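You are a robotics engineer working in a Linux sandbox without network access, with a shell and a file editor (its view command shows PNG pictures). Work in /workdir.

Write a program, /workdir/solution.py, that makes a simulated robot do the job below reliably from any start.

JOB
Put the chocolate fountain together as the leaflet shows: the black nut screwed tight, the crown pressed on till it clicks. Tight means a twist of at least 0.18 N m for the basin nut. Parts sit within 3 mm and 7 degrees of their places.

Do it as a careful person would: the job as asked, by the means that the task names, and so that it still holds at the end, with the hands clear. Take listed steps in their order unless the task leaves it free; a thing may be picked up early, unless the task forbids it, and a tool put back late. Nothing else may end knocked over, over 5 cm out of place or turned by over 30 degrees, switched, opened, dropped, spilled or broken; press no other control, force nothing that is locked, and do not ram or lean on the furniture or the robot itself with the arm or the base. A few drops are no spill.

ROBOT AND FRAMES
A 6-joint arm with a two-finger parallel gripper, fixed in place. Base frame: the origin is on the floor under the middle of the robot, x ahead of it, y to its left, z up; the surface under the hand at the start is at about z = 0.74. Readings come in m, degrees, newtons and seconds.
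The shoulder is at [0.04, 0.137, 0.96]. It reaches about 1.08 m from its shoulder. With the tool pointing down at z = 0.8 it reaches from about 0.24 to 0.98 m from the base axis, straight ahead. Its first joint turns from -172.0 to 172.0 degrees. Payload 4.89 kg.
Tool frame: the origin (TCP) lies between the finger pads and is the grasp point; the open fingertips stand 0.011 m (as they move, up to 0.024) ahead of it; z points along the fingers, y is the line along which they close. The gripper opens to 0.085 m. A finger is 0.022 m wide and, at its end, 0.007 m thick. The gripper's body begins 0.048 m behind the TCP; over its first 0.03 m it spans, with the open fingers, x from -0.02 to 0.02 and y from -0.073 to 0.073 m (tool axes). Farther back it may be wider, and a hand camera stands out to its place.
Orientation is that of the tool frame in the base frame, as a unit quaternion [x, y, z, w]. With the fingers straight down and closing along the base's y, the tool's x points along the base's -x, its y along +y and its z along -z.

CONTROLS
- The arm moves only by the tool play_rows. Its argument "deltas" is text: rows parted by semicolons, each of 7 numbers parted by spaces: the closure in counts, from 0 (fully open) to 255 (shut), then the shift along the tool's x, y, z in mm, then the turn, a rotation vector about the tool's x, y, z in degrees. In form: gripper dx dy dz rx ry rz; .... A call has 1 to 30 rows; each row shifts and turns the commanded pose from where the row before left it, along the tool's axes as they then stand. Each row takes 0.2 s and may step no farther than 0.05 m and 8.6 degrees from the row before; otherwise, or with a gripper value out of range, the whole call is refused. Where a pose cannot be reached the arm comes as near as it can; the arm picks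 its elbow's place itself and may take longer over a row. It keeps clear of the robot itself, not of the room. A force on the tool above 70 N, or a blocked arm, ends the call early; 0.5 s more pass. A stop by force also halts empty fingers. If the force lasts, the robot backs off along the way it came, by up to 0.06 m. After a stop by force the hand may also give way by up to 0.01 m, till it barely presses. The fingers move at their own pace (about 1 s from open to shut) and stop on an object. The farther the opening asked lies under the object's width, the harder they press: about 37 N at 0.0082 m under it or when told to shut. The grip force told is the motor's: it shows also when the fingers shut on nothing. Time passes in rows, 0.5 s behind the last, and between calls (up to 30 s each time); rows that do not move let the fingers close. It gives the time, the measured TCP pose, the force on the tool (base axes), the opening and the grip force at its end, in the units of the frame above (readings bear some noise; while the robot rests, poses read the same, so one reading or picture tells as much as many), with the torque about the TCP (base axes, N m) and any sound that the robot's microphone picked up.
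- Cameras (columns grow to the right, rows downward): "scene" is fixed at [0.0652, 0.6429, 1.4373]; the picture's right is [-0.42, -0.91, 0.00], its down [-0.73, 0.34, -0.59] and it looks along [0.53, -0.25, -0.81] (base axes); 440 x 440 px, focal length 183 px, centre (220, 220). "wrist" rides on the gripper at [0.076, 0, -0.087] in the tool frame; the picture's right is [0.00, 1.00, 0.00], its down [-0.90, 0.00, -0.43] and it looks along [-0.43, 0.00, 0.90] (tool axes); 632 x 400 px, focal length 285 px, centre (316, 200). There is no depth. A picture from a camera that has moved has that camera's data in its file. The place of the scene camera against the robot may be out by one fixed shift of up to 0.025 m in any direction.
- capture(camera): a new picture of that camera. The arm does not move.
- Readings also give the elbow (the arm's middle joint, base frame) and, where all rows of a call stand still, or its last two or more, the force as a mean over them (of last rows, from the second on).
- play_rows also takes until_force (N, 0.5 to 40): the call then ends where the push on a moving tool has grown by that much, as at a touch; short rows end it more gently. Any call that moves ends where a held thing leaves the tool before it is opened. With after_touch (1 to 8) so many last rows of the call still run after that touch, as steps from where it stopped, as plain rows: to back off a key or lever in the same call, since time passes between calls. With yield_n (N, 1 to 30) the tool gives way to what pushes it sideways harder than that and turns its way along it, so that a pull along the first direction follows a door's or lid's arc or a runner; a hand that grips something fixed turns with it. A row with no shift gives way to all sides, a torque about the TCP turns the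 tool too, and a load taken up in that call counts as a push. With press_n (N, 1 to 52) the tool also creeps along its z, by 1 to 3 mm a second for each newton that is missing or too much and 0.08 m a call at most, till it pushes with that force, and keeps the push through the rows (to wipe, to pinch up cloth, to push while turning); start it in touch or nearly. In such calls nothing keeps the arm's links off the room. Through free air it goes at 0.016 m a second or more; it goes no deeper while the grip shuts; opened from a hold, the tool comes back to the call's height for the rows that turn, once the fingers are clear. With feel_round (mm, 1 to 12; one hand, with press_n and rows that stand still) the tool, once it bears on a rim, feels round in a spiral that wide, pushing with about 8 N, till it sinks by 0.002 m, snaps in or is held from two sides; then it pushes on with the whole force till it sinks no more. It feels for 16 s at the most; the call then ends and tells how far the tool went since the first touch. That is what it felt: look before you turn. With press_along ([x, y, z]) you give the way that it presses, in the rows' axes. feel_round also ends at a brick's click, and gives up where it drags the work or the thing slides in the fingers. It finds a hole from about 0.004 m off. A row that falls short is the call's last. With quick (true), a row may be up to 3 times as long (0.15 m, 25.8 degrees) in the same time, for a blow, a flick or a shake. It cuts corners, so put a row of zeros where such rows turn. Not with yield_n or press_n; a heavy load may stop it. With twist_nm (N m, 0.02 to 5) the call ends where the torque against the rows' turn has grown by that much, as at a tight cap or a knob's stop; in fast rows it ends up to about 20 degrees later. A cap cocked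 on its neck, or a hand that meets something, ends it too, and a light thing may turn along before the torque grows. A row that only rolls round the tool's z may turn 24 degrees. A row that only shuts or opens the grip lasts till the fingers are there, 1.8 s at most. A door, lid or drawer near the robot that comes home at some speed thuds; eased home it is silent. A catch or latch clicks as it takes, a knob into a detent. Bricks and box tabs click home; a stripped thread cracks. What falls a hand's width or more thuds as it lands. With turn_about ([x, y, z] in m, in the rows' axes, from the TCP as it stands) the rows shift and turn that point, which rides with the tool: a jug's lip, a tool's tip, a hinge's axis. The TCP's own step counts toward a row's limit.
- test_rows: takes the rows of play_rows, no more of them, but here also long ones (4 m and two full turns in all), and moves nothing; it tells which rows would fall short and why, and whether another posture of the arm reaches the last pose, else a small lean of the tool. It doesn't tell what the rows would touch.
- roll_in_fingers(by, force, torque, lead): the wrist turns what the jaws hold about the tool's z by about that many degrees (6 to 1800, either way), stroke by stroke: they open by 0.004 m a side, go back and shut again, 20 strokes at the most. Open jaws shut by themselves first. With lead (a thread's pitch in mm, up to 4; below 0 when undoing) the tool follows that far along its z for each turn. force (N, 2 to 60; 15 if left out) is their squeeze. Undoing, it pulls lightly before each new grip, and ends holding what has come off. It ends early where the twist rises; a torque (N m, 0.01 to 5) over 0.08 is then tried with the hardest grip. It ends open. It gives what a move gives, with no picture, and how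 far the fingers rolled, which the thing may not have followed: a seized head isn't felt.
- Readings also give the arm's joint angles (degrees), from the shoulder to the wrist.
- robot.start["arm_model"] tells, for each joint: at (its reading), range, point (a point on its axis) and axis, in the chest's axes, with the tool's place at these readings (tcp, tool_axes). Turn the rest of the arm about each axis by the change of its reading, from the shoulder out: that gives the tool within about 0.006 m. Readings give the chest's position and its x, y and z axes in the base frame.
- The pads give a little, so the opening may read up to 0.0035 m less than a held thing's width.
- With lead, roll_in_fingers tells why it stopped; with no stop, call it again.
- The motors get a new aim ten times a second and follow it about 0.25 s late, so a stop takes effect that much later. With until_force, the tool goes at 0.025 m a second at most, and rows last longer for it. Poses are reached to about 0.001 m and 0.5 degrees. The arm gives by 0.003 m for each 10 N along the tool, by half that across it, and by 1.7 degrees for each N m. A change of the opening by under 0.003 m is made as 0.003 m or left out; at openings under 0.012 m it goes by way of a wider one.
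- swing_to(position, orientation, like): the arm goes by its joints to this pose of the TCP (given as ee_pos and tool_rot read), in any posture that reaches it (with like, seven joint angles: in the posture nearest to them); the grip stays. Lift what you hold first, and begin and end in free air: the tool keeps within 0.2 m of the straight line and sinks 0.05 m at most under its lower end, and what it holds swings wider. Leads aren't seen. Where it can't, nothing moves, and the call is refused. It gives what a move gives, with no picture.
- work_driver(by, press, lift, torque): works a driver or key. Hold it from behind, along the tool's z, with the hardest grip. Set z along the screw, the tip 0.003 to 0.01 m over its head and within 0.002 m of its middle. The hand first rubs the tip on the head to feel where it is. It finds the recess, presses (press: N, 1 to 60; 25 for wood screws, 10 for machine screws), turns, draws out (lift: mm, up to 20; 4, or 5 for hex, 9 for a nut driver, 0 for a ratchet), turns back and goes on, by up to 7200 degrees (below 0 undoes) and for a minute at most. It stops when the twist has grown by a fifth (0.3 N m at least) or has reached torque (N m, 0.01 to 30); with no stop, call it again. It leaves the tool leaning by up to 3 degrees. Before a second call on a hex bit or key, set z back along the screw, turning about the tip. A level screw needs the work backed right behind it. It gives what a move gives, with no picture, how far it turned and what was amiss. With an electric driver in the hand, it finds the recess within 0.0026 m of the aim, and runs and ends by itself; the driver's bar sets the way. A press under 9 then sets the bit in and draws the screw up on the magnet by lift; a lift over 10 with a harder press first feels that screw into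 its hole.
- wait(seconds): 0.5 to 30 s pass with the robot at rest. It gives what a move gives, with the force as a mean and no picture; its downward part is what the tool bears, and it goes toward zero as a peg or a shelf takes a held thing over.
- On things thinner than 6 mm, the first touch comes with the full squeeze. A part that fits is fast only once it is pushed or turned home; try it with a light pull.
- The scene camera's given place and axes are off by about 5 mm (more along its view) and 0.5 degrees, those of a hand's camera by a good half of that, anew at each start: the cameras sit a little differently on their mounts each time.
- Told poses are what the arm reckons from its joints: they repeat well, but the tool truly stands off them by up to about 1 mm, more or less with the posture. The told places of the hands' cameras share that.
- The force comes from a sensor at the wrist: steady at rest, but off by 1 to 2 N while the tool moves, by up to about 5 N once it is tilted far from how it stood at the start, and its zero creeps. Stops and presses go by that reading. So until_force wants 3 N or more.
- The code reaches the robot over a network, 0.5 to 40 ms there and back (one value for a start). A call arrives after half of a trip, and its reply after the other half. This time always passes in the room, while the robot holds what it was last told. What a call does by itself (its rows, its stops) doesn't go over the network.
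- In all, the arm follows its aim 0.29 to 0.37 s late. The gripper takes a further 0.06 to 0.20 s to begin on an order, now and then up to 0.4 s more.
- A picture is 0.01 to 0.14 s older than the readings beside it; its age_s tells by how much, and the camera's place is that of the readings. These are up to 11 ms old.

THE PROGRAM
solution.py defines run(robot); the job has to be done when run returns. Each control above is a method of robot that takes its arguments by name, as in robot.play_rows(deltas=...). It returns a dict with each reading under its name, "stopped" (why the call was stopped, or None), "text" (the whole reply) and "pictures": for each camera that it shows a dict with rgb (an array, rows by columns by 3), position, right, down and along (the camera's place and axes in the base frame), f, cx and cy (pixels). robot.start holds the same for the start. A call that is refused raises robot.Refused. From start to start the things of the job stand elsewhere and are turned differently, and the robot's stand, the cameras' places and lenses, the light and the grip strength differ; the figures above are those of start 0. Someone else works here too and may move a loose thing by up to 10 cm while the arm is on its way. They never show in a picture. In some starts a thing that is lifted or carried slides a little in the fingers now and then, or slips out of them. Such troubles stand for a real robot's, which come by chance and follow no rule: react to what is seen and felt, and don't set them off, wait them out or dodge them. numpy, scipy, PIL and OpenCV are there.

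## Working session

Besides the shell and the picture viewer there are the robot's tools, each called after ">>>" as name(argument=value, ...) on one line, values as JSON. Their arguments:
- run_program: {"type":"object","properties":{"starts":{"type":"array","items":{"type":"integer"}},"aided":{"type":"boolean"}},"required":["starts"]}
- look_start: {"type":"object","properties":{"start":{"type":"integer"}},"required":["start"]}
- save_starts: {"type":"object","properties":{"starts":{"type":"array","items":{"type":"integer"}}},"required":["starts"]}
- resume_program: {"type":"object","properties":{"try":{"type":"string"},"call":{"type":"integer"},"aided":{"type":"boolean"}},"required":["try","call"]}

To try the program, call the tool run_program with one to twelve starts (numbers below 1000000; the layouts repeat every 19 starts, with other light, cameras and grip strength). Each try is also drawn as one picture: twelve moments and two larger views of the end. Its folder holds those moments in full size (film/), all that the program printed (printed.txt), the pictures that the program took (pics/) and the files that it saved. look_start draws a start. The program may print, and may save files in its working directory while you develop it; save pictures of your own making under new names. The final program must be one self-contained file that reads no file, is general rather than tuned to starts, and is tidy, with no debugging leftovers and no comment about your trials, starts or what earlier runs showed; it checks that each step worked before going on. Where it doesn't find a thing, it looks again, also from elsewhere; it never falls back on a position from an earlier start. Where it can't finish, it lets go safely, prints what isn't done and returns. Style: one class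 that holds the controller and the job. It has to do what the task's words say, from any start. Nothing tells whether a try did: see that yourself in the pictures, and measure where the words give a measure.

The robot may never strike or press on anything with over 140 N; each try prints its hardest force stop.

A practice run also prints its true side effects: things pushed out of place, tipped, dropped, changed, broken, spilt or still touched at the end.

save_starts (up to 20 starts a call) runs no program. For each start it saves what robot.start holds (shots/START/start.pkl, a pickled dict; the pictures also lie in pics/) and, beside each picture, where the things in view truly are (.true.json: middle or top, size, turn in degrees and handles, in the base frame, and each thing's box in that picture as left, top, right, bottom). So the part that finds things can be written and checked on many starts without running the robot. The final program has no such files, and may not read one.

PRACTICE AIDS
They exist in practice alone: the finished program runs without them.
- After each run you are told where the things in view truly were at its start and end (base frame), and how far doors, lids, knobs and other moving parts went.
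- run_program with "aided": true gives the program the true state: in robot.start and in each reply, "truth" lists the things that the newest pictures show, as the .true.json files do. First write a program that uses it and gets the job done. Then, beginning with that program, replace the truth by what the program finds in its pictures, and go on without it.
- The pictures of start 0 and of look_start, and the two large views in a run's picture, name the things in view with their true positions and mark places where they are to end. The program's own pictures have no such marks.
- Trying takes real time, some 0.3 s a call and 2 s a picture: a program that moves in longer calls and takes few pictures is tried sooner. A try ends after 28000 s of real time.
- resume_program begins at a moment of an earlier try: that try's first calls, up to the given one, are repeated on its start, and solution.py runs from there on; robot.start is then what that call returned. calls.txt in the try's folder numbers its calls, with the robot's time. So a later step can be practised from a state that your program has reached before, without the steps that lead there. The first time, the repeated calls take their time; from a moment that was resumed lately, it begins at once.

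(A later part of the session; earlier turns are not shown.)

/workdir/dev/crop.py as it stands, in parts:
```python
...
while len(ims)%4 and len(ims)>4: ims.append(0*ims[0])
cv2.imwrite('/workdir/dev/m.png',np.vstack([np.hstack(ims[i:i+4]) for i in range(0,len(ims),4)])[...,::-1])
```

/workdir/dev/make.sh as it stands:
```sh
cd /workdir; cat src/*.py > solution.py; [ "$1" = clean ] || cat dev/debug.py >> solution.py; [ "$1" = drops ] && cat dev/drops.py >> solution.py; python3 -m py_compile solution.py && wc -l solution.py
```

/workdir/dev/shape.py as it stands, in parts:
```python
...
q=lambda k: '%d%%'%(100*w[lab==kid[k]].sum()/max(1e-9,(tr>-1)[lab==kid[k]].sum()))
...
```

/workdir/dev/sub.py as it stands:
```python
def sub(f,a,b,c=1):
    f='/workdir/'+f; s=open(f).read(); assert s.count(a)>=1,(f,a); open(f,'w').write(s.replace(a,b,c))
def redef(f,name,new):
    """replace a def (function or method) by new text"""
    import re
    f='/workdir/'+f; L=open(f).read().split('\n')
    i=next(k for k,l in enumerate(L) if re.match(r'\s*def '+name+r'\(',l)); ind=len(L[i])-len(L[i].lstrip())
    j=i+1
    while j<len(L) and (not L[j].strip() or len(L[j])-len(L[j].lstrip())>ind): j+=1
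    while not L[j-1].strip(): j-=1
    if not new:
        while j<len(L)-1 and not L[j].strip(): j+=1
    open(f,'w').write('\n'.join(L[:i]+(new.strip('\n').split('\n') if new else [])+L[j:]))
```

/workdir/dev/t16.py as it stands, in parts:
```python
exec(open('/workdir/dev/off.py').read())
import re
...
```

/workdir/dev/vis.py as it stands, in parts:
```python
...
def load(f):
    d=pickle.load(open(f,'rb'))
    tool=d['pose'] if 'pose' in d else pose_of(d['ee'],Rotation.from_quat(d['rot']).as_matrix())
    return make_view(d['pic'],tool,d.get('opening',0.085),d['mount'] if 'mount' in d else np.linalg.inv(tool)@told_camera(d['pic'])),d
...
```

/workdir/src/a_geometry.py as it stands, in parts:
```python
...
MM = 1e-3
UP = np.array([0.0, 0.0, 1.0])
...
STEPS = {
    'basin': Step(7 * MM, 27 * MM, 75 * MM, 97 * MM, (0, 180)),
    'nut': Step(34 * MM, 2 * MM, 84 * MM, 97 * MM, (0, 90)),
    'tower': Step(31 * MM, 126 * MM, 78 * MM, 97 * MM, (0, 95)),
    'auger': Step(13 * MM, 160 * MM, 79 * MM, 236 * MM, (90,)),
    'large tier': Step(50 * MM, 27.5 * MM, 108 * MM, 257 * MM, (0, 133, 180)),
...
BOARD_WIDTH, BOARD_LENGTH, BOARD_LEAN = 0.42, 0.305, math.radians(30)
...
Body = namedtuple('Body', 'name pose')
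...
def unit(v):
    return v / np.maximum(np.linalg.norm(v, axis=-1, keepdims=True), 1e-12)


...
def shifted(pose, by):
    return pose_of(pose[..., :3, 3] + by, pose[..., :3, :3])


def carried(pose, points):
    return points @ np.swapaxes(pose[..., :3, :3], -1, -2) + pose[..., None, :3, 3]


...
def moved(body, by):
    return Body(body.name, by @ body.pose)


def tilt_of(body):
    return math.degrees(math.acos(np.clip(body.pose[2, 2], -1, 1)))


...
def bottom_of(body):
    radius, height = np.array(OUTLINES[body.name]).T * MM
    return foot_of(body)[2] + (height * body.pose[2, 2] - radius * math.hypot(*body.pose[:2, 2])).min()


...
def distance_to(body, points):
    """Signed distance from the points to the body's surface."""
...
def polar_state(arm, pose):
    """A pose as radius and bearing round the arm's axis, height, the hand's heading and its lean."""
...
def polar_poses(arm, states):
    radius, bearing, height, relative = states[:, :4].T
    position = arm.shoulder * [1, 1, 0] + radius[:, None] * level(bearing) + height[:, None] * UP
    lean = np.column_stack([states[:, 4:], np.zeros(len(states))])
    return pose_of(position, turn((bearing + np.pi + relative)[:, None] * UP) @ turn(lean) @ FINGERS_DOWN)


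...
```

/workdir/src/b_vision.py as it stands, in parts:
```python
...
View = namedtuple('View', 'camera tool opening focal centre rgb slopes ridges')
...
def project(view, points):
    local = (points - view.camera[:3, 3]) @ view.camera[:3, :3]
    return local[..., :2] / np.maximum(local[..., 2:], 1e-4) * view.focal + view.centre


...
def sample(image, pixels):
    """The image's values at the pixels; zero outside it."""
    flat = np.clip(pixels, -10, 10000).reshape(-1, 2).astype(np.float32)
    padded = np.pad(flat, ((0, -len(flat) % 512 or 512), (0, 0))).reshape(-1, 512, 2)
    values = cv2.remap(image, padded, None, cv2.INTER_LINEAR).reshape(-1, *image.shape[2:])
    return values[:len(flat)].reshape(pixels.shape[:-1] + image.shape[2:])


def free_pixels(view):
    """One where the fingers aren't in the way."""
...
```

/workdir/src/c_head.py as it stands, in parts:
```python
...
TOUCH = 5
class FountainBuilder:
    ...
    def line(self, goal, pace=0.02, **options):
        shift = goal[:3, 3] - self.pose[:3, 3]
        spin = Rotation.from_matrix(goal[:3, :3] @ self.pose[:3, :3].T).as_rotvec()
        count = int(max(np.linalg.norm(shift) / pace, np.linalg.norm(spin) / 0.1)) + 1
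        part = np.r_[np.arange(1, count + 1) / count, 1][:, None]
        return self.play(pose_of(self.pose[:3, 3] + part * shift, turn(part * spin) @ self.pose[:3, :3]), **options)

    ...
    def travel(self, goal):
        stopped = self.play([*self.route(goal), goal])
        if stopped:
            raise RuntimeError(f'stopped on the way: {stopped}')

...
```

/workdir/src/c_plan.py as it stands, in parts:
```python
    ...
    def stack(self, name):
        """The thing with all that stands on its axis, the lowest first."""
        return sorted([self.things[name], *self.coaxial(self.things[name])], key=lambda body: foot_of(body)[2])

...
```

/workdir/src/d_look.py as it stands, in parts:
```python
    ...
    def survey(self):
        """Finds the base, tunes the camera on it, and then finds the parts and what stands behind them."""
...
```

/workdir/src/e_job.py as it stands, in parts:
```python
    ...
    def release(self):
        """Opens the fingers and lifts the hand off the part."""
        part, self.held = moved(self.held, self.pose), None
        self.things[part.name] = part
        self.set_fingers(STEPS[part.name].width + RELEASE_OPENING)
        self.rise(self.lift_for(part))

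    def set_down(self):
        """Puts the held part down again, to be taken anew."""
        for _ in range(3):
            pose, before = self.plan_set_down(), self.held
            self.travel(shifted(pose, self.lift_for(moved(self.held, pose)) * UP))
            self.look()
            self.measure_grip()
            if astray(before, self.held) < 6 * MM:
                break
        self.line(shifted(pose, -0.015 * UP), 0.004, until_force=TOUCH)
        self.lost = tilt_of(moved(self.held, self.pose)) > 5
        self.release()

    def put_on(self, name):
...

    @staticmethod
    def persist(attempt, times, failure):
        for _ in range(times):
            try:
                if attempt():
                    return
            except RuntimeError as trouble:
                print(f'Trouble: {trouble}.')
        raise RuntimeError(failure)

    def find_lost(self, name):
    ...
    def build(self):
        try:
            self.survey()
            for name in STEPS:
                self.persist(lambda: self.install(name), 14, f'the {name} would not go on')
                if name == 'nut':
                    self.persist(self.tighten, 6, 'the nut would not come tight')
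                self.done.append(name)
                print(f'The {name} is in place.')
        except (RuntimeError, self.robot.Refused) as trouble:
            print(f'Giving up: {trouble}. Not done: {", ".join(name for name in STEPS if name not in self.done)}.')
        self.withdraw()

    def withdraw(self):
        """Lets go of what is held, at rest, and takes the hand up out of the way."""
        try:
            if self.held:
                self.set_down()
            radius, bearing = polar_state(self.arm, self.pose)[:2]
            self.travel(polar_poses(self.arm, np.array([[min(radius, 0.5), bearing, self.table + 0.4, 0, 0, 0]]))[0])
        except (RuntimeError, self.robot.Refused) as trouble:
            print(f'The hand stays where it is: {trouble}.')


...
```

```bash
cd /workdir; cat > /tmp/e1.py <<'EOF'
exec(open('/workdir/dev/sub.py').read())
sub('src/e_job.py','''        self.line(shifted(pose, -0.015 * UP), 0.004, until_force=TOUCH)
        self.lost = tilt_of(moved(self.held, self.pose)) > 5
        self.release()
''','''        self.let_down()

    def let_down(self):
        """Lowers the held part straight down till it rests, and lets go of it."""
        part = moved(self.held, self.pose)
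        self.line(shifted(self.pose, (self.table - 0.01 - bottom_of(part)) * UP), 0.004, until_force=TOUCH)
        self.lost = tilt_of(part) > 5
        self.release()
''')
sub('src/e_job.py','''    @staticmethod
    def persist(attempt, times, failure):
        for _ in range(times):
            try:
                if attempt():
                    return
            except RuntimeError as trouble:
                print(f'Trouble: {trouble}.')
        raise RuntimeError(failure)
''','''    def attempt(self, action, *arguments):
        """What the action gives, or False if it runs into trouble."""
        try:
            return action(*arguments)
        except (RuntimeError, self.robot.Refused) as trouble:
            print(f'Trouble: {trouble}.')
            return False
''')
redef('src/e_job.py','build','''
    def assemble(self):
        self.survey()
        for name in STEPS:
            if not any(self.attempt(self.install, name) for _ in range(14)):
                raise RuntimeError(f'the {name} would not go on')
            if name == 'nut' and not any(self.attempt(self.tighten) for _ in range(6)):
                raise RuntimeError('the nut would not come tight')
            self.done.append(name)
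            print(f'The {name} is in place.')

    def build(self):
        """Does the job as far as it can be done, and ends with the hand empty and out of the way."""
        self.attempt(self.assemble)
        for way_down in (self.set_down, self.let_down):
            if self.held:
                self.attempt(way_down)
        self.attempt(self.withdraw)
        missing = [name for name in STEPS if name not in self.done]
        print(f'Not done: {", ".join(missing)}.' if missing else 'The fountain is together.')
''')
redef('src/e_job.py','withdraw','''
    def withdraw(self):
        radius, bearing = polar_state(self.arm, self.pose)[:2]
        self.travel(polar_poses(self.arm, np.array([[min(radius, 0.5), bearing, self.table + 0.4, 0, 0, 0]]))[0])
''')
EOF
python3 /tmp/e1.py; bash dev/make.sh; tail -50 src/e_job.py
```

```text
1575 solution.py

    def attempt(self, action, *arguments):
        """What the action gives, or False if it runs into trouble."""
        try:
            return action(*arguments)
        except (RuntimeError, self.robot.Refused) as trouble:
            print(f'Trouble: {trouble}.')
            return False

    def find_lost(self, name):
        """Looks for a part that has gone astray: on the table, else on the fountain."""
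        self.set_fingers(STEPS[name].width + SPARE_OPENING)
        self.rise(0.04)
        self.things[name] = moved(self.things[name], pose_of((self.table - bottom_of(self.things[name])) * UP))
        if not self.search(name):
            fit = next(filter(None, (self.plan_fit(name, grasp.pose) for grasp in grasps_for(name))), None)
            self.lost = not fit
            if fit:
                self.measure_seat(name, shifted(fit[1], self.lift_for(self.seated(name)) * UP))
            if self.lost:
                raise RuntimeError(f'the {name} is nowhere to be seen')
        self.lost = False

    def assemble(self):
        self.survey()
        for name in STEPS:
            if not any(self.attempt(self.install, name) for _ in range(14)):
                raise RuntimeError(f'the {name} would not go on')
            if name == 'nut' and not any(self.attempt(self.tighten) for _ in range(6)):
                raise RuntimeError('the nut would not come tight')
            self.done.append(name)
            print(f'The {name} is in place.')

    def build(self):
        """Does the job as far as it can be done, and ends with the hand empty and out of the way."""
        self.attempt(self.assemble)
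        for way_down in (self.set_down, self.let_down):
            if self.held:
                self.attempt(way_down)
        self.attempt(self.withdraw)
        missing = [name for name in STEPS if name not in self.done]
        print(f'Not done: {", ".join(missing)}.' if missing else 'The fountain is together.')

    def withdraw(self):
        radius, bearing = polar_state(self.arm, self.pose)[:2]
        self.travel(polar_poses(self.arm, np.array([[min(radius, 0.5), bearing, self.table + 0.4, 0, 0, 0]]))[0])


def run(robot):
    FountainBuilder(robot).build()
```

>>> run_program(starts=[10,16,0,1,3,7,9,13], aided=true)

```text
start 10: the program ran to its end; ended at 611 s after 223 calls; force stops 0; side effects: none; picture: runs/023_start10/film.png
truly, at the start (base frame, m): fountain base middle [0.376, 0.485, 0.788], turned 11.0 degrees; fountain basin middle [0.152, 0.427, 0.761], turned 132.0 degrees; fountain tower middle [0.107, 0.695, 0.819], turned -55.0 degrees; large fountain tier middle [0.636, 0.484, 0.761], turned 14.0 degrees; medium fountain tier middle [0.474, 0.672, 0.758], turned -114.0 degrees; small fountain tier middle [0.334, 0.634, 0.756], turned -75.0 degrees; basin nut middle [0.506, 0.541, 0.746], turned -110.0 degrees; fountain crown middle [0.23, 0.619, 0.756], turned 122.0 degrees; pink box left lid wing middle [-0.189, 0.487, 0.741], turned to 0.0 degrees (shut 90.0, open 0.0); pink box lid flap middle [-0.09, 0.39, 0.741], turned to 0.0 degrees (shut 90.0, open 0.0); pink box lid middle [-0.192, 0.39, 0.741], turned to 0.0 degrees (shut 90.0, open 0.0)
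truly, at the end (base frame, m): fountain base middle [0.375, 0.485, 0.788], turned 6.0 degrees; fountain basin middle [0.375, 0.488, 0.836], turned 100.0 degrees; fountain tower middle [0.375, 0.489, 0.897], turned -85.0 degrees; white auger middle [0.375, 0.488, 0.908], turned -91.0 degrees; large fountain tier middle [0.375, 0.489, 0.869], turned 6.0 degrees; medium fountain tier middle [0.375, 0.489, 0.908], turned 164.0 degrees; small fountain tier middle [0.375, 0.489, 0.942], turned 67.0 degrees; fountain crown middle [0.375, 0.489, 0.982], turned 107.0 degrees
truly, parts that move: pink box left lid wing turns from 90 (shut) to 0 (open) degrees: 0 at the start, 0 to 0 on the way, 0 at the end; pink box lid flap turns from 90 (shut) to 0 (open) degrees: 0 at the start, 0 to 0 on the way, 0 at the end; pink box lid turns from 90 (shut) to 0 (open) degrees: 0 at the start, 0 to 0 on the way, 0 at the end; pink box right lid wing turns from 90 (shut) to 0 (open) degrees: 0 at the start, 0 to 0 on the way, 0 at the end; pink box left back ear turns from 90 (shut) to 0 (open) degrees: 0 at the start, 0 to 0 on the way, 0 at the end; pink box back wall turns from 90 (shut) to 0 (open) degrees: -0 at the start, -0 to -0 on the way, -0 at the end; pink box right back ear turns from 90 (shut) to 0 (open) degrees: 0 at the start, 0 to 0 on the way, 0 at the end; pink box left side turns from 90 (shut) to 0 (open) degrees: 0 at the start, 0 to 0 on the way, 0 at the end
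The basin is in place.
The nut is in place.
The tower is in place.
The auger is in place.
The large tier is in place.
The medium tier is in place.
The small tier is in place.
The crown is in place.
The fountain is together.

start 16: the program ran to its end; ended at 581 s after 222 calls; force stops 0; side effects: none; picture: runs/023_start16/film.png
truly, at the start (base frame, m): fountain base middle [0.395, 0.657, 0.788], turned -1.0 degrees; fountain basin middle [0.125, 0.629, 0.761], turned -115.0 degrees; fountain tower middle [0.236, 0.814, 0.819], turned 37.0 degrees; white auger middle [0.667, 0.784, 0.835], turned -99.0 degrees; large fountain tier middle [0.571, 0.451, 0.761], turned 15.0 degrees; medium fountain tier middle [0.561, 0.667, 0.758], turned -167.0 degrees; small fountain tier middle [0.517, 0.797, 0.756], turned -76.0 degrees; basin nut middle [0.687, 0.689, 0.746], turned 89.0 degrees; fountain crown middle [0.066, 0.833, 0.756], turned 37.0 degrees
truly, at the end (base frame, m): fountain base middle [0.395, 0.656, 0.788], turned -4.0 degrees; fountain basin middle [0.395, 0.66, 0.836], turned -147.0 degrees; fountain tower middle [0.396, 0.66, 0.897], turned 23.0 degrees; white auger middle [0.395, 0.66, 0.908], turned -90.0 degrees; large fountain tier middle [0.396, 0.66, 0.869], turned 38.0 degrees; medium fountain tier middle [0.396, 0.66, 0.908], turned 148.0 degrees; small fountain tier middle [0.396, 0.66, 0.942], turned -158.0 degrees; fountain crown middle [0.396, 0.66, 0.982], turned 7.0 degrees
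truly, parts that move: pink box lid flap turns from 90 (shut) to 0 (open) degrees: 0 at the start, 0 to 0 on the way, 0 at the end; pink box lid turns from 90 (shut) to 0 (open) degrees: 0 at the start, 0 to 0 on the way, 0 at the end; pink box right lid wing turns from 90 (shut) to 0 (open) degrees: 0 at the start, 0 to 0 on the way, 0 at the end; pink box left lid wing turns from 90 (shut) to 0 (open) degrees: 0 at the start, 0 to 0 on the way, 0 at the end; pink box back wall turns from 90 (shut) to 0 (open) degrees: -0 at the start, -0 to -0 on the way, -0 at the end; pink box right back ear turns from 90 (shut) to 0 (open) degrees: 0 at the start, 0 to 0 on the way, 0 at the end; pink box left back ear turns from 90 (shut) to 0 (open) degrees: 0 at the start, 0 to 0 on the way, 0 at the end
The basin is in place.
The nut is in place.
The tower is in place.
The auger is in place.
The large tier is in place.
The medium tier is in place.
The small tier is in place.
The crown is in place.
The fountain is together.

start 0: the program ran to its end; ended at 597 s after 225 calls; force stops 0; side effects: none; picture: runs/023_start0/film.png
truly, at the start (base frame, m): fountain base middle [0.492, 0.537, 0.788], turned -12.0 degrees; fountain basin middle [0.223, 0.529, 0.761], turned -45.0 degrees; fountain tower middle [0.386, 0.692, 0.819], turned 11.0 degrees; white auger middle [0.809, 0.721, 0.835], turned -95.0 degrees; large fountain tier middle [0.766, 0.495, 0.761], turned 36.0 degrees; medium fountain tier middle [0.689, 0.673, 0.758], turned -81.0 degrees; small fountain tier middle [0.542, 0.691, 0.756], turned 176.0 degrees; basin nut middle [0.813, 0.632, 0.746], turned -145.0 degrees; fountain crown middle [0.182, 0.787, 0.756], turned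 -41.0 degrees
truly, at the end (base frame, m): fountain base middle [0.491, 0.537, 0.788], turned -18.0 degrees; fountain basin middle [0.493, 0.54, 0.836], turned -68.0 degrees; fountain tower middle [0.494, 0.54, 0.897], turned -4.0 degrees; white auger middle [0.493, 0.539, 0.908], turned -94.0 degrees; large fountain tier middle [0.494, 0.54, 0.869], turned 36.0 degrees; medium fountain tier middle [0.494, 0.539, 0.908], turned -137.0 degrees; small fountain tier middle [0.494, 0.54, 0.943], turned -166.0 degrees; fountain crown middle [0.494, 0.54, 0.982], turned -78.0 degrees
truly, parts that move: pink box lid flap turns from 90 (shut) to 0 (open) degrees: 0 at the start, 0 to 0 on the way, 0 at the end; pink box left lid wing turns from 90 (shut) to 0 (open) degrees: 0 at the start, 0 to 0 on the way, 0 at the end; pink box lid turns from 90 (shut) to 0 (open) degrees: 0 at the start, 0 to 0 on the way, 0 at the end; pink box right lid wing turns from 90 (shut) to 0 (open) degrees: 0 at the start, 0 to 0 on the way, 0 at the end; pink box left back ear turns from 90 (shut) to 0 (open) degrees: 0 at the start, 0 to 0 on the way, 0 at the end; pink box back wall turns from 90 (shut) to 0 (open) degrees: -0 at the start, -0 to -0 on the way, -0 at the end
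The basin is in place.
The nut is in place.
The tower is in place.
The auger is in place.
The large tier is in place.
The medium tier is in place.
The small tier is in place.
The crown is in place.
The fountain is together.

start 1: the program ran to its end; ended at 620 s after 227 calls; force stops 0; side effects: none; picture: runs/023_start1/film.png
truly, at the start (base frame, m): fountain base middle [0.755, -0.069, 0.788], turned -123.0 degrees; fountain basin middle [0.676, 0.134, 0.761], turned 128.0 degrees; fountain tower middle [0.828, 0.218, 0.819], turned -139.0 degrees; white auger middle [1.13, -0.069, 0.835], turned -136.0 degrees; large fountain tier middle [0.866, -0.229, 0.761], turned 15.0 degrees; medium fountain tier middle [0.95, -0.023, 0.758], turned -144.0 degrees; small fountain tier middle [0.794, 0.355, 0.756], turned -144.0 degrees; basin nut middle [1.057, -0.129, 0.746], turned -168.0 degrees; fountain crown middle [0.827, 0.062, 0.756], turned -14.0 degrees; pink box lid flap middle [0.389, 0.233, 0.741], turned to 0.0 degrees (shut 90.0, open 0.0); pink box left lid wing middle [0.387, 0.372, 0.741], turned to 0.0 degrees (shut 90.0, open 0.0); pink box lid middle [0.316, 0.306, 0.741], turned to 0.0 degrees (shut 90.0, open 0.0); pink box right lid wing middle [0.25, 0.235, 0.741], turned to 0.0 degrees (shut 90.0, open 0.0); pink box back wall middle [0.241, 0.381, 0.741], turned to -0.0 degrees (shut 90.0, open 0.0); pink box left back ear middle [0.316, 0.457, 0.741], turned to 0.0 degrees (shut 90.0, open 0.0); pink box right back ear middle [0.165, 0.306, 0.741], turned to 0.0 degrees (shut 90.0, open 0.0)
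truly, at the end (base frame, m): fountain base middle [0.755, -0.069, 0.788], turned -128.0 degrees; fountain basin middle [0.757, -0.07, 0.836], turned 112.0 degrees; fountain tower middle [0.757, -0.07, 0.897], turned -162.0 degrees; white auger middle [0.757, -0.07, 0.908], turned -167.0 degrees; large fountain tier middle [0.757, -0.07, 0.869], turned -15.0 degrees; medium fountain tier middle [0.757, -0.07, 0.907], turned -76.0 degrees; small fountain tier middle [0.757, -0.07, 0.943], turned -175.0 degrees; fountain crown middle [0.757, -0.07, 0.982], turned 38.0 degrees
truly, parts that move: pink box lid flap turns from 90 (shut) to 0 (open) degrees: 0 at the start, 0 to 0 on the way, 0 at the end; pink box left lid wing turns from 90 (shut) to 0 (open) degrees: 0 at the start, 0 to 0 on the way, 0 at the end; pink box lid turns from 90 (shut) to 0 (open) degrees: 0 at the start, 0 to 0 on the way, 0 at the end; pink box right lid wing turns from 90 (shut) to 0 (open) degrees: 0 at the start, 0 to 0 on the way, 0 at the end; pink box back wall turns from 90 (shut) to 0 (open) degrees: -0 at the start, -0 to -0 on the way, -0 at the end; pink box left back ear turns from 90 (shut) to 0 (open) degrees: 0 at the start, 0 to 0 on the way, 0 at the end; pink box right back ear turns from 90 (shut) to 0 (open) degrees: 0 at the start, 0 to 0 on the way, 0 at the end; pink box left side turns from 90 (shut) to 0 (open) degrees: 0 at the start, 0 to 0 on the way, 0 at the end
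The basin is in place.
The nut is in place.
The tower is in place.
The auger is in place.
The large tier is in place.
The medium tier is in place.
The small tier is in place.
The crown is in place.
The fountain is together.

start 3: the program ran to its end; ended at 600 s after 235 calls; force stops 0; side effects: none; picture: runs/023_start3/film.png
truly, at the start (base frame, m): fountain base middle [0.47, 0.525, 0.788], turned 3.0 degrees; fountain basin middle [0.245, 0.456, 0.761], turned 99.0 degrees; fountain tower middle [0.238, 0.873, 0.819], turned -166.0 degrees; white auger middle [0.756, 0.656, 0.835], turned -104.0 degrees; large fountain tier middle [0.729, 0.49, 0.761], turned -41.0 degrees; medium fountain tier middle [0.612, 0.667, 0.758], turned -87.0 degrees; small fountain tier middle [0.448, 0.69, 0.756], turned -122.0 degrees; basin nut middle [0.584, 0.415, 0.746], turned -119.0 degrees; fountain crown middle [0.322, 0.669, 0.756], turned 131.0 degrees; pink box lid flap middle [0.01, 0.39, 0.741], turned to 0.0 degrees (shut 90.0, open 0.0); pink box left lid wing middle [-0.089, 0.487, 0.741], turned to 0.0 degrees (shut 90.0, open 0.0); pink box lid middle [-0.092, 0.39, 0.741], turned to 0.0 degrees (shut 90.0, open 0.0); pink box right lid wing middle [-0.089, 0.293, 0.741], turned to 0.0 degrees (shut 90.0, open 0.0); pink box right back ear middle [-0.2, 0.283, 0.741], turned to 0.0 degrees (shut 90.0, open 0.0)
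truly, at the end (base frame, m): fountain base middle [0.469, 0.525, 0.788], turned -4.0 degrees; fountain basin middle [0.47, 0.528, 0.836], turned 74.0 degrees; fountain tower middle [0.47, 0.528, 0.897], turned 172.0 degrees; white auger middle [0.47, 0.527, 0.908], turned -103.0 degrees; large fountain tier middle [0.47, 0.528, 0.869], turned -48.0 degrees; medium fountain tier middle [0.47, 0.527, 0.907], turned -159.0 degrees; small fountain tier middle [0.47, 0.528, 0.943], turned -114.0 degrees; fountain crown middle [0.47, 0.528, 0.982], turned 110.0 degrees
truly, parts that move: pink box lid flap turns from 90 (shut) to 0 (open) degrees: 0 at the start, 0 to 0 on the way, 0 at the end; pink box left lid wing turns from 90 (shut) to 0 (open) degrees: 0 at the start, 0 to 0 on the way, 0 at the end; pink box lid turns from 90 (shut) to 0 (open) degrees: 0 at the start, 0 to 0 on the way, 0 at the end; pink box right lid wing turns from 90 (shut) to 0 (open) degrees: 0 at the start, 0 to 0 on the way, 0 at the end; pink box right back ear turns from 90 (shut) to 0 (open) degrees: 0 at the start, 0 to 0 on the way, 0 at the end; pink box left back ear turns from 90 (shut) to 0 (open) degrees: 0 at the start, 0 to 0 on the way, 0 at the end; pink box back wall turns from 90 (shut) to 0 (open) degrees: -0 at the start, -0 to -0 on the way, -0 at the end
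Trouble: the basin slipped out of the fingers.
The basin is in place.
The nut is in place.
The tower is in place.
The auger is in place.
The large tier is in place.
The medium tier is in place.
The small tier is in place.
The crown is in place.
The fountain is together.

start 7: the program ran to its end; ended at 601 s after 220 calls; force stops 0; side effects: none; picture: runs/023_start7/film.png
truly, at the start (base frame, m): fountain base middle [0.483, 0.542, 0.788], turned 126.0 degrees; fountain basin middle [0.193, 0.504, 0.761], turned -173.0 degrees; fountain tower middle [0.183, 0.843, 0.819], turned 58.0 degrees; white auger middle [0.669, 0.704, 0.835], turned -113.0 degrees; large fountain tier middle [0.693, 0.566, 0.761], turned -87.0 degrees; medium fountain tier middle [0.534, 0.713, 0.758], turned 8.0 degrees; small fountain tier middle [0.206, 0.672, 0.756], turned -160.0 degrees; basin nut middle [0.566, 0.323, 0.746], turned 79.0 degrees; fountain crown middle [0.032, 0.628, 0.756], turned -128.0 degrees; pink box lid flap middle [-0.04, 0.39, 0.741], turned to 0.0 degrees (shut 90.0, open 0.0)
truly, at the end (base frame, m): fountain base middle [0.483, 0.541, 0.788], turned 119.0 degrees; fountain basin middle [0.481, 0.539, 0.836], turned 166.0 degrees; fountain tower middle [0.48, 0.54, 0.897], turned 21.0 degrees; white auger middle [0.48, 0.539, 0.908], turned -106.0 degrees; large fountain tier middle [0.481, 0.54, 0.869], turned -117.0 degrees; medium fountain tier middle [0.48, 0.54, 0.908], turned 68.0 degrees; small fountain tier middle [0.48, 0.54, 0.942], turned 171.0 degrees; fountain crown middle [0.48, 0.54, 0.982], turned -174.0 degrees
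truly, parts that move: pink box lid flap turns from 90 (shut) to 0 (open) degrees: 0 at the start, 0 to 0 on the way, 0 at the end; pink box left lid wing turns from 90 (shut) to 0 (open) degrees: 0 at the start, 0 to 0 on the way, 0 at the end; pink box lid turns from 90 (shut) to 0 (open) degrees: 0 at the start, 0 to 0 on the way, 0 at the end; pink box left back ear turns from 90 (shut) to 0 (open) degrees: 0 at the start, 0 to 0 on the way, 0 at the end; pink box back wall turns from 90 (shut) to 0 (open) degrees: -0 at the start, -0 to -0 on the way, -0 at the end; pink box left side turns from 90 (shut) to 0 (open) degrees: 0 at the start, 0 to 0 on the way, 0 at the end
The basin is in place.
The nut is in place.
The tower is in place.
The auger is in place.
The large tier is in place.
The medium tier is in place.
The small tier is in place.
The crown is in place.
The fountain is together.

start 9: the program ran to its end; ended at 635 s after 235 calls; force stops 0; side effects: none; picture: runs/023_start9/film.png
truly, at the start (base frame, m): fountain base middle [0.468, 0.503, 0.788], turned 10.0 degrees; fountain basin middle [0.221, 0.48, 0.761], turned -57.0 degrees; fountain tower middle [0.251, 0.655, 0.819], turned -52.0 degrees; white auger middle [0.695, 0.721, 0.835], turned -100.0 degrees; large fountain tier middle [0.742, 0.572, 0.761], turned 167.0 degrees; medium fountain tier middle [0.584, 0.689, 0.758], turned -85.0 degrees; small fountain tier middle [0.457, 0.726, 0.756], turned -107.0 degrees; basin nut middle [0.618, 0.511, 0.746], turned 130.0 degrees; fountain crown middle [0.1, 0.67, 0.756], turned -46.0 degrees; pink box lid flap middle [0.01, 0.39, 0.741], turned to 0.0 degrees (shut 90.0, open 0.0)
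truly, at the end (base frame, m): fountain base middle [0.467, 0.504, 0.788], turned 4.0 degrees; fountain basin middle [0.467, 0.507, 0.836], turned -82.0 degrees; fountain tower middle [0.468, 0.507, 0.897], turned -74.0 degrees; white auger middle [0.468, 0.506, 0.908], turned -100.0 degrees; large fountain tier middle [0.468, 0.507, 0.869], turned 138.0 degrees; medium fountain tier middle [0.468, 0.507, 0.908], turned -158.0 degrees; small fountain tier middle [0.469, 0.507, 0.943], turned -39.0 degrees; fountain crown middle [0.468, 0.507, 0.982], turned -83.0 degrees
truly, parts that move: pink box lid flap turns from 90 (shut) to 0 (open) degrees: 0 at the start, 0 to 0 on the way, 0 at the end; pink box left lid wing turns from 90 (shut) to 0 (open) degrees: 0 at the start, 0 to 0 on the way, 0 at the end; pink box lid turns from 90 (shut) to 0 (open) degrees: 0 at the start, 0 to 0 on the way, 0 at the end; pink box right lid wing turns from 90 (shut) to 0 (open) degrees: 0 at the start, 0 to 0 on the way, 0 at the end; pink box left back ear turns from 90 (shut) to 0 (open) degrees: 0 at the start, 0 to 0 on the way, 0 at the end; pink box back wall turns from 90 (shut) to 0 (open) degrees: -0 at the start, -0 to -0 on the way, -0 at the end
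The basin is in place.
The nut is in place.
The tower is in place.
The auger is in place.
Trouble: the large tier slipped out of the fingers.
The large tier is in place.
The medium tier is in place.
The small tier is in place.
The crown is in place.
The fountain is together.

start 13: the program ran to its end; ended at 646 s after 240 calls; force stops 0; side effects: none; picture: runs/023_start13/film.png
truly, at the start (base frame, m): fountain base middle [0.313, 0.567, 0.788], turned -6.0 degrees; fountain basin middle [0.138, 0.367, 0.761], turned 83.0 degrees; fountain tower middle [0.028, 0.619, 0.819], turned 117.0 degrees; white auger middle [0.57, 0.674, 0.835], turned -108.0 degrees; large fountain tier middle [0.519, 0.469, 0.761], turned -158.0 degrees; medium fountain tier middle [0.413, 0.716, 0.758], turned 1.0 degrees; small fountain tier middle [0.255, 0.721, 0.756], turned -78.0 degrees; basin nut middle [0.284, 0.423, 0.746], turned 121.0 degrees; fountain crown middle [0.001, 0.788, 0.756], turned 101.0 degrees
truly, at the end (base frame, m): fountain base middle [0.312, 0.566, 0.788], turned -13.0 degrees; fountain basin middle [0.313, 0.569, 0.836], turned 61.0 degrees; fountain tower middle [0.312, 0.568, 0.897], turned 86.0 degrees; white auger middle [0.312, 0.569, 0.908], turned -100.0 degrees; large fountain tier middle [0.312, 0.568, 0.869], turned -143.0 degrees; medium fountain tier middle [0.312, 0.568, 0.907], turned 54.0 degrees; small fountain tier middle [0.312, 0.567, 0.943], turned -85.0 degrees; fountain crown middle [0.312, 0.568, 0.982], turned 70.0 degrees
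truly, parts that move: pink box lid flap turns from 90 (shut) to 0 (open) degrees: 0 at the start, 0 to 0 on the way, 0 at the end; pink box left lid wing turns from 90 (shut) to 0 (open) degrees: 0 at the start, 0 to 0 on the way, 0 at the end; pink box lid turns from 90 (shut) to 0 (open) degrees: 0 at the start, 0 to 0 on the way, 0 at the end; pink box right lid wing turns from 90 (shut) to 0 (open) degrees: 0 at the start, 0 to 0 on the way, 0 at the end; pink box back wall turns from 90 (shut) to 0 (open) degrees: -0 at the start, -0 to -0 on the way, -0 at the end; pink box left back ear turns from 90 (shut) to 0 (open) degrees: 0 at the start, 0 to 0 on the way, 0 at the end
The basin is in place.
The nut is in place.
The tower is in place.
The auger is in place.
Trouble: the large tier slipped out of the fingers.
The large tier is in place.
The medium tier is in place.
The small tier is in place.
The crown is in place.
The fountain is together.
```

```bash
cd /workdir; python3 dev/odd.py 023; grep -h -A4 "screw_down" runs/023_start*/log.txt | grep '!' | cut -c1-170
```

```text
023_start0 END c225 t597 [' 8
 [basin] ! c42 row 4: touch F [0.7, 0.1, -0.9] Tz 0.03 gap 0.0068
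 [basin] ! c45 row 11: touch F [0.5, -0.1, -1.2] Tz 0.01 gap 0.0068
 [nut] w p24 base there 0.76/611 err[ 0.6 0.3 -0.1] | g0.73 d3.5 a1.3 rel[ 1.7 -0.3 26.1] err[ 2.8 1.8 -2.1] tilt 1/0
023_start1 END c227 t620 [' 8

023_start10 END c223 t611 [' 8
 [nut] w p24 base there 0.79/486 err[ 0.5 0.2 -0.4] | g0.71 d1.7 a1.2 rel[ 0.3 0.2 26. ] err[ 1.1 1.3 -3.6] tilt 1/0
 [tower] w p35 base there 0.76/248 err[ 0.6 0.2 -1.2] | g0.57 d0.2 a0.1 rel[-0.3 0.3 34.7] err[ 1.3 0.5 -3.5] tilt 0/1
 [tower] w p36 base there 0.78/275 err[ 0.2 0.6 -1. ] | g0.62 d0.3 a0.4 rel[ 0.5 0.1 -1.7] err[ 0.4 0.9 -3.7] tilt 0/1
023_start13 END c240 t646 [' 8
 [basin] locate p12 basin True err[ 0.6 -5.3 -0.8] tilt 0/0
 [basin] w p12 basin moved 0.84/324 err[ 0.6 -5.3 -0.8]
 [basin] locate p13 basin True err[-0.2 -0.8 0.1] tilt 0/0
 [basin] w p13 basin moved 0.81/373 err[-0.2 -0.8 0.1]
 [large] ! c143 row 6: the held thing left the tool; the commanded pose is F [-2.3, 1.2, 0.0] Tz -0.24 gap 0.0262
 [large] EXC pick RuntimeError('the large tier slipped out of the fingers')
 [large] EXC install RuntimeError('the large tier slipped out of the fingers')
 [large] find_lost large tier c143 t387
 [large] search large tier c145 t391
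 [large] locate p48 large tier True err[-0.5 -0.4 -0.2] tilt 0/0
 [large] w p54 base there 0.69/618 err[ 0.1 0.3 -0. ] | g0.60 d7.1 a0.5 rel[-1.3 -1. 0.6] err[-0.7 -0.8 -0.1] tilt 0/0
023_start16 END c222 t581 [' 8
 [nut] w p24 base there 0.75/529 err[-0.1 0.3 -0.2] | g0.60 d0.7 a3.6 rel[-0.3 -0.5 11.1] err[-1.2 0.1 -0.3] tilt 3/3
 [nut] ! c64 row 7: touch F [-1.0, -5.8, 0.7] Tz 0.04 gap 0.034
023_start3 END c235 t600 [' 8
 [basin] ! c34 row 12: the held thing left the tool; the commanded pose is F [-0.1, -0.5, 0.6] Tz 0.0 gap 0.0
 [basin] EXC put_on RuntimeError('the basin slipped out of the fingers')
 [basin] EXC install RuntimeError('the basin slipped out of the fingers')
 [basin] find_lost basin c34 t89
 [basin] search basin c36 t92
 [basin] locate p15 basin True err[-0.6 -0.2 1.4] tilt 0/0
 [tower] w p36 base there 0.78/261 err[ 1. -0.1 1. ] | g0.67 d16.1 a0.3 rel[-0.1 -0.2 19.2] err[ 0. -0.3 1.2] tilt 0/0
023_start7 END c220 t601 [' 8
 [tower] w p32 base there 0.73/257 err[ 0.1 -0.1 0.6] | g0.59 d3.6 a0.4 rel[-0.9 0.1 31.2] err[-0.2 -0.2 -1.2] tilt 0/0
 [auger] locate p36 auger True err[-0.3 -0.6 -0.4] tilt 0/0
023_start9 END c235 t635 [' 8
 [auger] locate p36 auger True err[ 1. -0.4 -0.3] tilt 0/0
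 [large] ! c138 row 4: the held thing left the tool; the commanded pose is F [-0.6, -1.4, 0.1] Tz 0.16 gap 0.0031
 [large] EXC put_on RuntimeError('the large tier slipped out of the fingers')
 [large] EXC install RuntimeError('the large tier slipped out of the fingers')
 [large] find_lost large tier c138 t382
 [large] search large tier c140 t386
 [large] locate p46 large tier True err[-0.1 0.6 0.1] tilt 0/0
 [large] measure_seat large tier True 0.38/120 lost False err[ 0.8 -0.9 0.1] tilt 0/2 (3.1s)
      ! c80 the twist at the wrist rose to the torque asked for  F [0.1, -0.1, -0.2] Tz 0.01 gap 0.0501
      ! c83 stopped in row 3: the torque grew by the amount asked; the commanded p  F [-0.7, -0.9, 0.5] Tz -0.26 gap 0.0328
      ! c80 the twist at the wrist rose to the torque asked for  F [0.7, 0.1, 0.0] Tz 0.02 gap 0.0488
      ! c83 stopped in row 3: the torque grew by the amount asked; the commanded p  F [1.4, 1.3, -0.5] Tz -0.24 gap 0.0328
      ! c78 the twist at the wrist rose to the torque asked for  F [0.1, 0.3, 0.8] Tz -0.01 gap 0.0492
      ! c81 stopped in row 3: the torque grew by the amount asked; the commanded p  F [-1.4, 0.0, 1.9] Tz -0.26 gap 0.0327
      ! c80 the twist at the wrist rose to the torque asked for  F [0.4, 0.7, 0.8] Tz -0.01 gap 0.0502
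      ! c83 stopped in row 3: the torque grew by the amount asked; the commanded p  F [0.6, 1.8, 0.5] Tz -0.25 gap 0.0327
      ! c77 the twist at the wrist rose to the torque asked for  F [-0.3, -0.2, 0.5] Tz 0.0 gap 0.0512
      ! c80 stopped in row 3: the torque grew by the amount asked; the commanded p  F [0.0, -0.1, 0.1] Tz -0.23 gap 0.0328
      ! c90 the twist at the wrist rose to the torque asked for  F [0.1, -0.4, -0.3] Tz 0.02 gap 0.05
      ! c93 stopped in row 3: the torque grew by the amount asked; the commanded p  F [1.5, -0.3, -0.5] Tz -0.21 gap 0.0329
      ! c74 the twist at the wrist rose to the torque asked for  F [0.2, 0.4, 0.1] Tz 0.02 gap 0.0507
      ! c77 stopped in row 3: the torque grew by the amount asked; the commanded p  F [-0.6, 1.5, -0.3] Tz -0.17 gap 0.034
      ! c74 the twist at the wrist rose to the torque asked for  F [0.1, -0.1, 0.0] Tz 0.0 gap 0.0505
      ! c77 stopped in row 4: the torque grew by the amount asked; the commanded p  F [0.6, -0.4, 0.1] Tz -0.21 gap 0.0335
```

View /workdir/runs/023_start10/film.png

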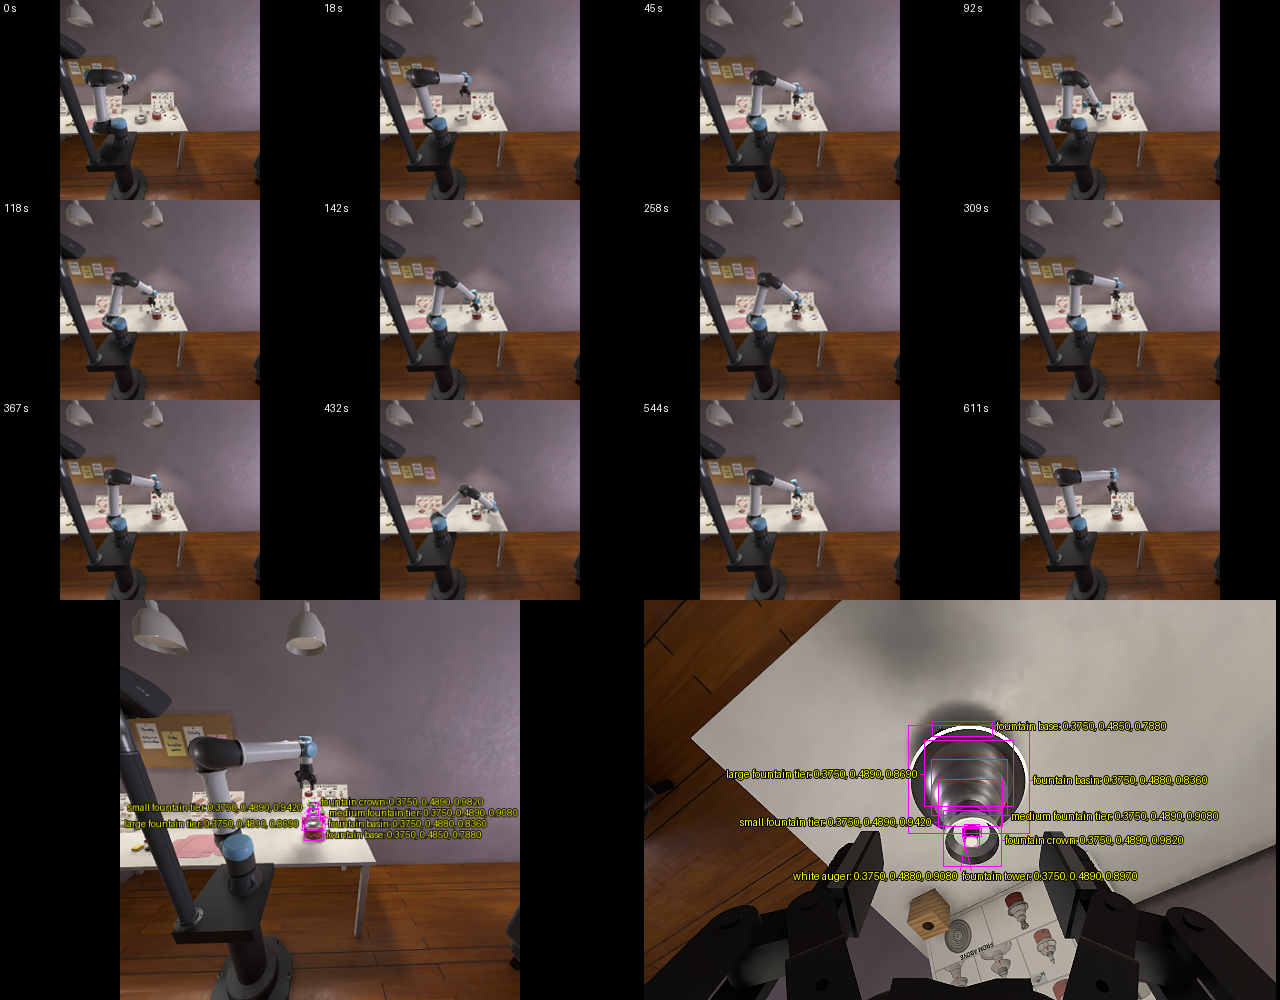

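```bash
cd /workdir; cat dev/off.py; ls dev; ls runs/023_start10 | head -80 | tr '\n' ' '
```

```text
import sys,pickle,time,glob,os
exec(''.join(open(f).read() for f in sorted(glob.glob('/workdir/src/*.py'))))
np.set_printoptions(suppress=True,precision=3,linewidth=200)
def state(run,n):
    d=pickle.load(open(f'/workdir/runs/{run}/p{int(n):03d}.pkl','rb'))
    b=FountainBuilder.__new__(FountainBuilder)
    b.arm=read_arm(pickle.load(open('/workdir/shots/%d/start.pkl'%(int(run.split('start')[1])%19),'rb')))
    b.mount,b.table,b.pose,b.opening,b.done,b.nut_down,b.vacated=(d[k] for k in 'mount table pose opening done nut_down vacated'.split())
    b.things={k:Body(k,p) for k,p in d['things'].items()}; b.fixtures=[Body(*f) for f in d['fixtures']]
    b.held=d['held'] and Body(*d['held']); b.view=make_view(d['pic'],b.pose,b.opening,b.mount); b.T=d['T']; b.lost=False
    return b
def err(b,name):
    p=b.things[name]; t=b.T[name]; return 'err %s tilt %.0f/%s'%(((middle_of(p)-t['centre'])*1e3).round(1),tilt_of(p),t['tilt'])
cal.pkl
cal13.pkl
collect.py
crop.py
debug.py
drops.py
e1.py
ex1.py
ex2.py
ex3.py
ex4.py
ex5.py
ex6.py
ex7.py
ex8.py
feas.py
fit.py
fit1.py
fit2.py
fit3.py
helix.py
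helix2.py
job_truth.py
layouts.pkl
layouts.py
layouts_literal.py
leaf.py
leaf0.png
leaf1.png
leaf2.png
leaf3.png
leaf4.png
lg.sh
lib.py
m.png
m1.png
m19.png
m2.png
m24.png
m31.png
make.sh
mont.py
mounts.pkl
o1.txt
o2.txt
o_base_b.png
o_base_c.png
o_base_d.png
o_basin_a.png
o_basin_b.png
o_basin_c.png
o_crown_b.png
o_crown_c.png
o_crown_d.png
o_large_a.png
o_large_b.png
o_large_c.png
o_medium_b.png
o_medium_c.png
o_medium_d.png
o_small_a.png
o_small_b.png
o_small_c.png
o_tower_a.png
o_tower_b.png
o_tower_c.png
odd.py
off.py
ov
ovs.py
scenes0.png
scenes1.png
shape.py
sheet.py
short.sh
show.py
sub.py
t1.py
t10.py
t11.py
t12.py
t13.py
t14.py
t15.py
t16.py
t16b.py
t17.py
t18.py
t19.py
t2.py
t3.py
t4.py
t5.py
t6.py
t7.py
t8.py
t9.py
vis.py
wrists.png
calls.txt film film.png log.txt p001.pkl p002.pkl p003.pkl p004.pkl p005.pkl p006.pkl p007.pkl p008.pkl p009.pkl p010.pkl p011.pkl p012.pkl p013.pkl p014.pkl p015.pkl p016.pkl p017.pkl p018.pkl p019.pkl p020.pkl p021.pkl p022.pkl p023.pkl p024.pkl p025.pkl p026.pkl p027.pkl p028.pkl p029.pkl p030.pkl p031.pkl p032.pkl p033.pkl p034.pkl p035.pkl p036.pkl p037.pkl p038.pkl p039.pkl p040.pkl p041.pkl p042.pkl p043.pkl p044.pkl p045.pkl p046.pkl p047.pkl p048.pkl p049.pkl p050.pkl p051.pkl p052.pkl p053.pkl p054.pkl p055.pkl p056.pkl p057.pkl p058.pkl p059.pkl p060.pkl p061.pkl p062.pkl p063.pkl p064.pkl p065.pkl p066.pkl p067.pkl p068.pkl p069.pkl p070.pkl p071.pkl p072.pkl pics printed.txt solution.py 
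```

```bash
cd /workdir; cat > dev/leafall.py <<'EOF'
exec(open('/workdir/dev/off.py').read())
runs={}
for r in sorted(glob.glob('/workdir/runs/01[789]*')+glob.glob('/workdir/runs/02*')):
    runs[int(r.split('start')[1])%19]=r
tiles=[]
for lay in sorted(runs):
    r=runs[lay]; files=sorted(glob.glob(r+'/p*.pkl'))
    last=pickle.load(open(files[min(14,len(files)-1)],'rb'))
    base=last['things']['base'][:3,3]
    leafs=[Body(*f) for f in last['fixtures'] if f[0]=='leaflet']
    if not leafs: print(lay,'none'); continue
    b=min(leafs,key=lambda l:distance_to(l,base))
    W,H=420,305
    u,v=np.meshgrid((np.arange(W)-W/2)*MM,(H-np.arange(H))*MM)
    P=carried(b.pose,np.stack([u,v*math.sin(BOARD_LEAN),v*math.cos(BOARD_LEAN)],-1).reshape(-1,3))
    nrm=b.pose[:3,:3]@[0,-math.cos(BOARD_LEAN),math.sin(BOARD_LEAN)]
    best=np.zeros(len(P)); out=np.zeros((len(P),3),np.uint8)
    cands=[]
    for f in files[:40]:
        d=pickle.load(open(f,'rb')); pic=d['pic']; cam=d['pose']@last['mount']
        view=View(cam,d['pose'],d['opening'],pic['f'],np.array([pic['cx'],pic['cy']])-.5,pic['rgb'],None,None)
        px=project(view,P[::50]); ok=sample(free_pixels(view),px)>0
        ray=cam[:3,3]-P[::50]; q=(unit(ray)@nrm)/np.linalg.norm(ray,axis=1)**2*ok
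        cands.append((ok.mean()**3*q.mean(),view))
    view=max(cands,key=lambda c:c[0])[1]
    out=sample(view.rgb,project(view,P)).reshape(H,W,3).copy()
    cv2.putText(out,str(lay),(5,25),0,.9,(255,0,0),2); tiles.append(out)
while len(tiles)%4: tiles.append(tiles[0]*0)
im=np.vstack([np.hstack(tiles[i:i+4]) for i in range(0,len(tiles),4)])
cv2.imwrite('/workdir/dev/m.png',im[...,::-1])
EOF
OMP_NUM_THREADS=1 python3 dev/leafall.py
```

```text
(no output)
```

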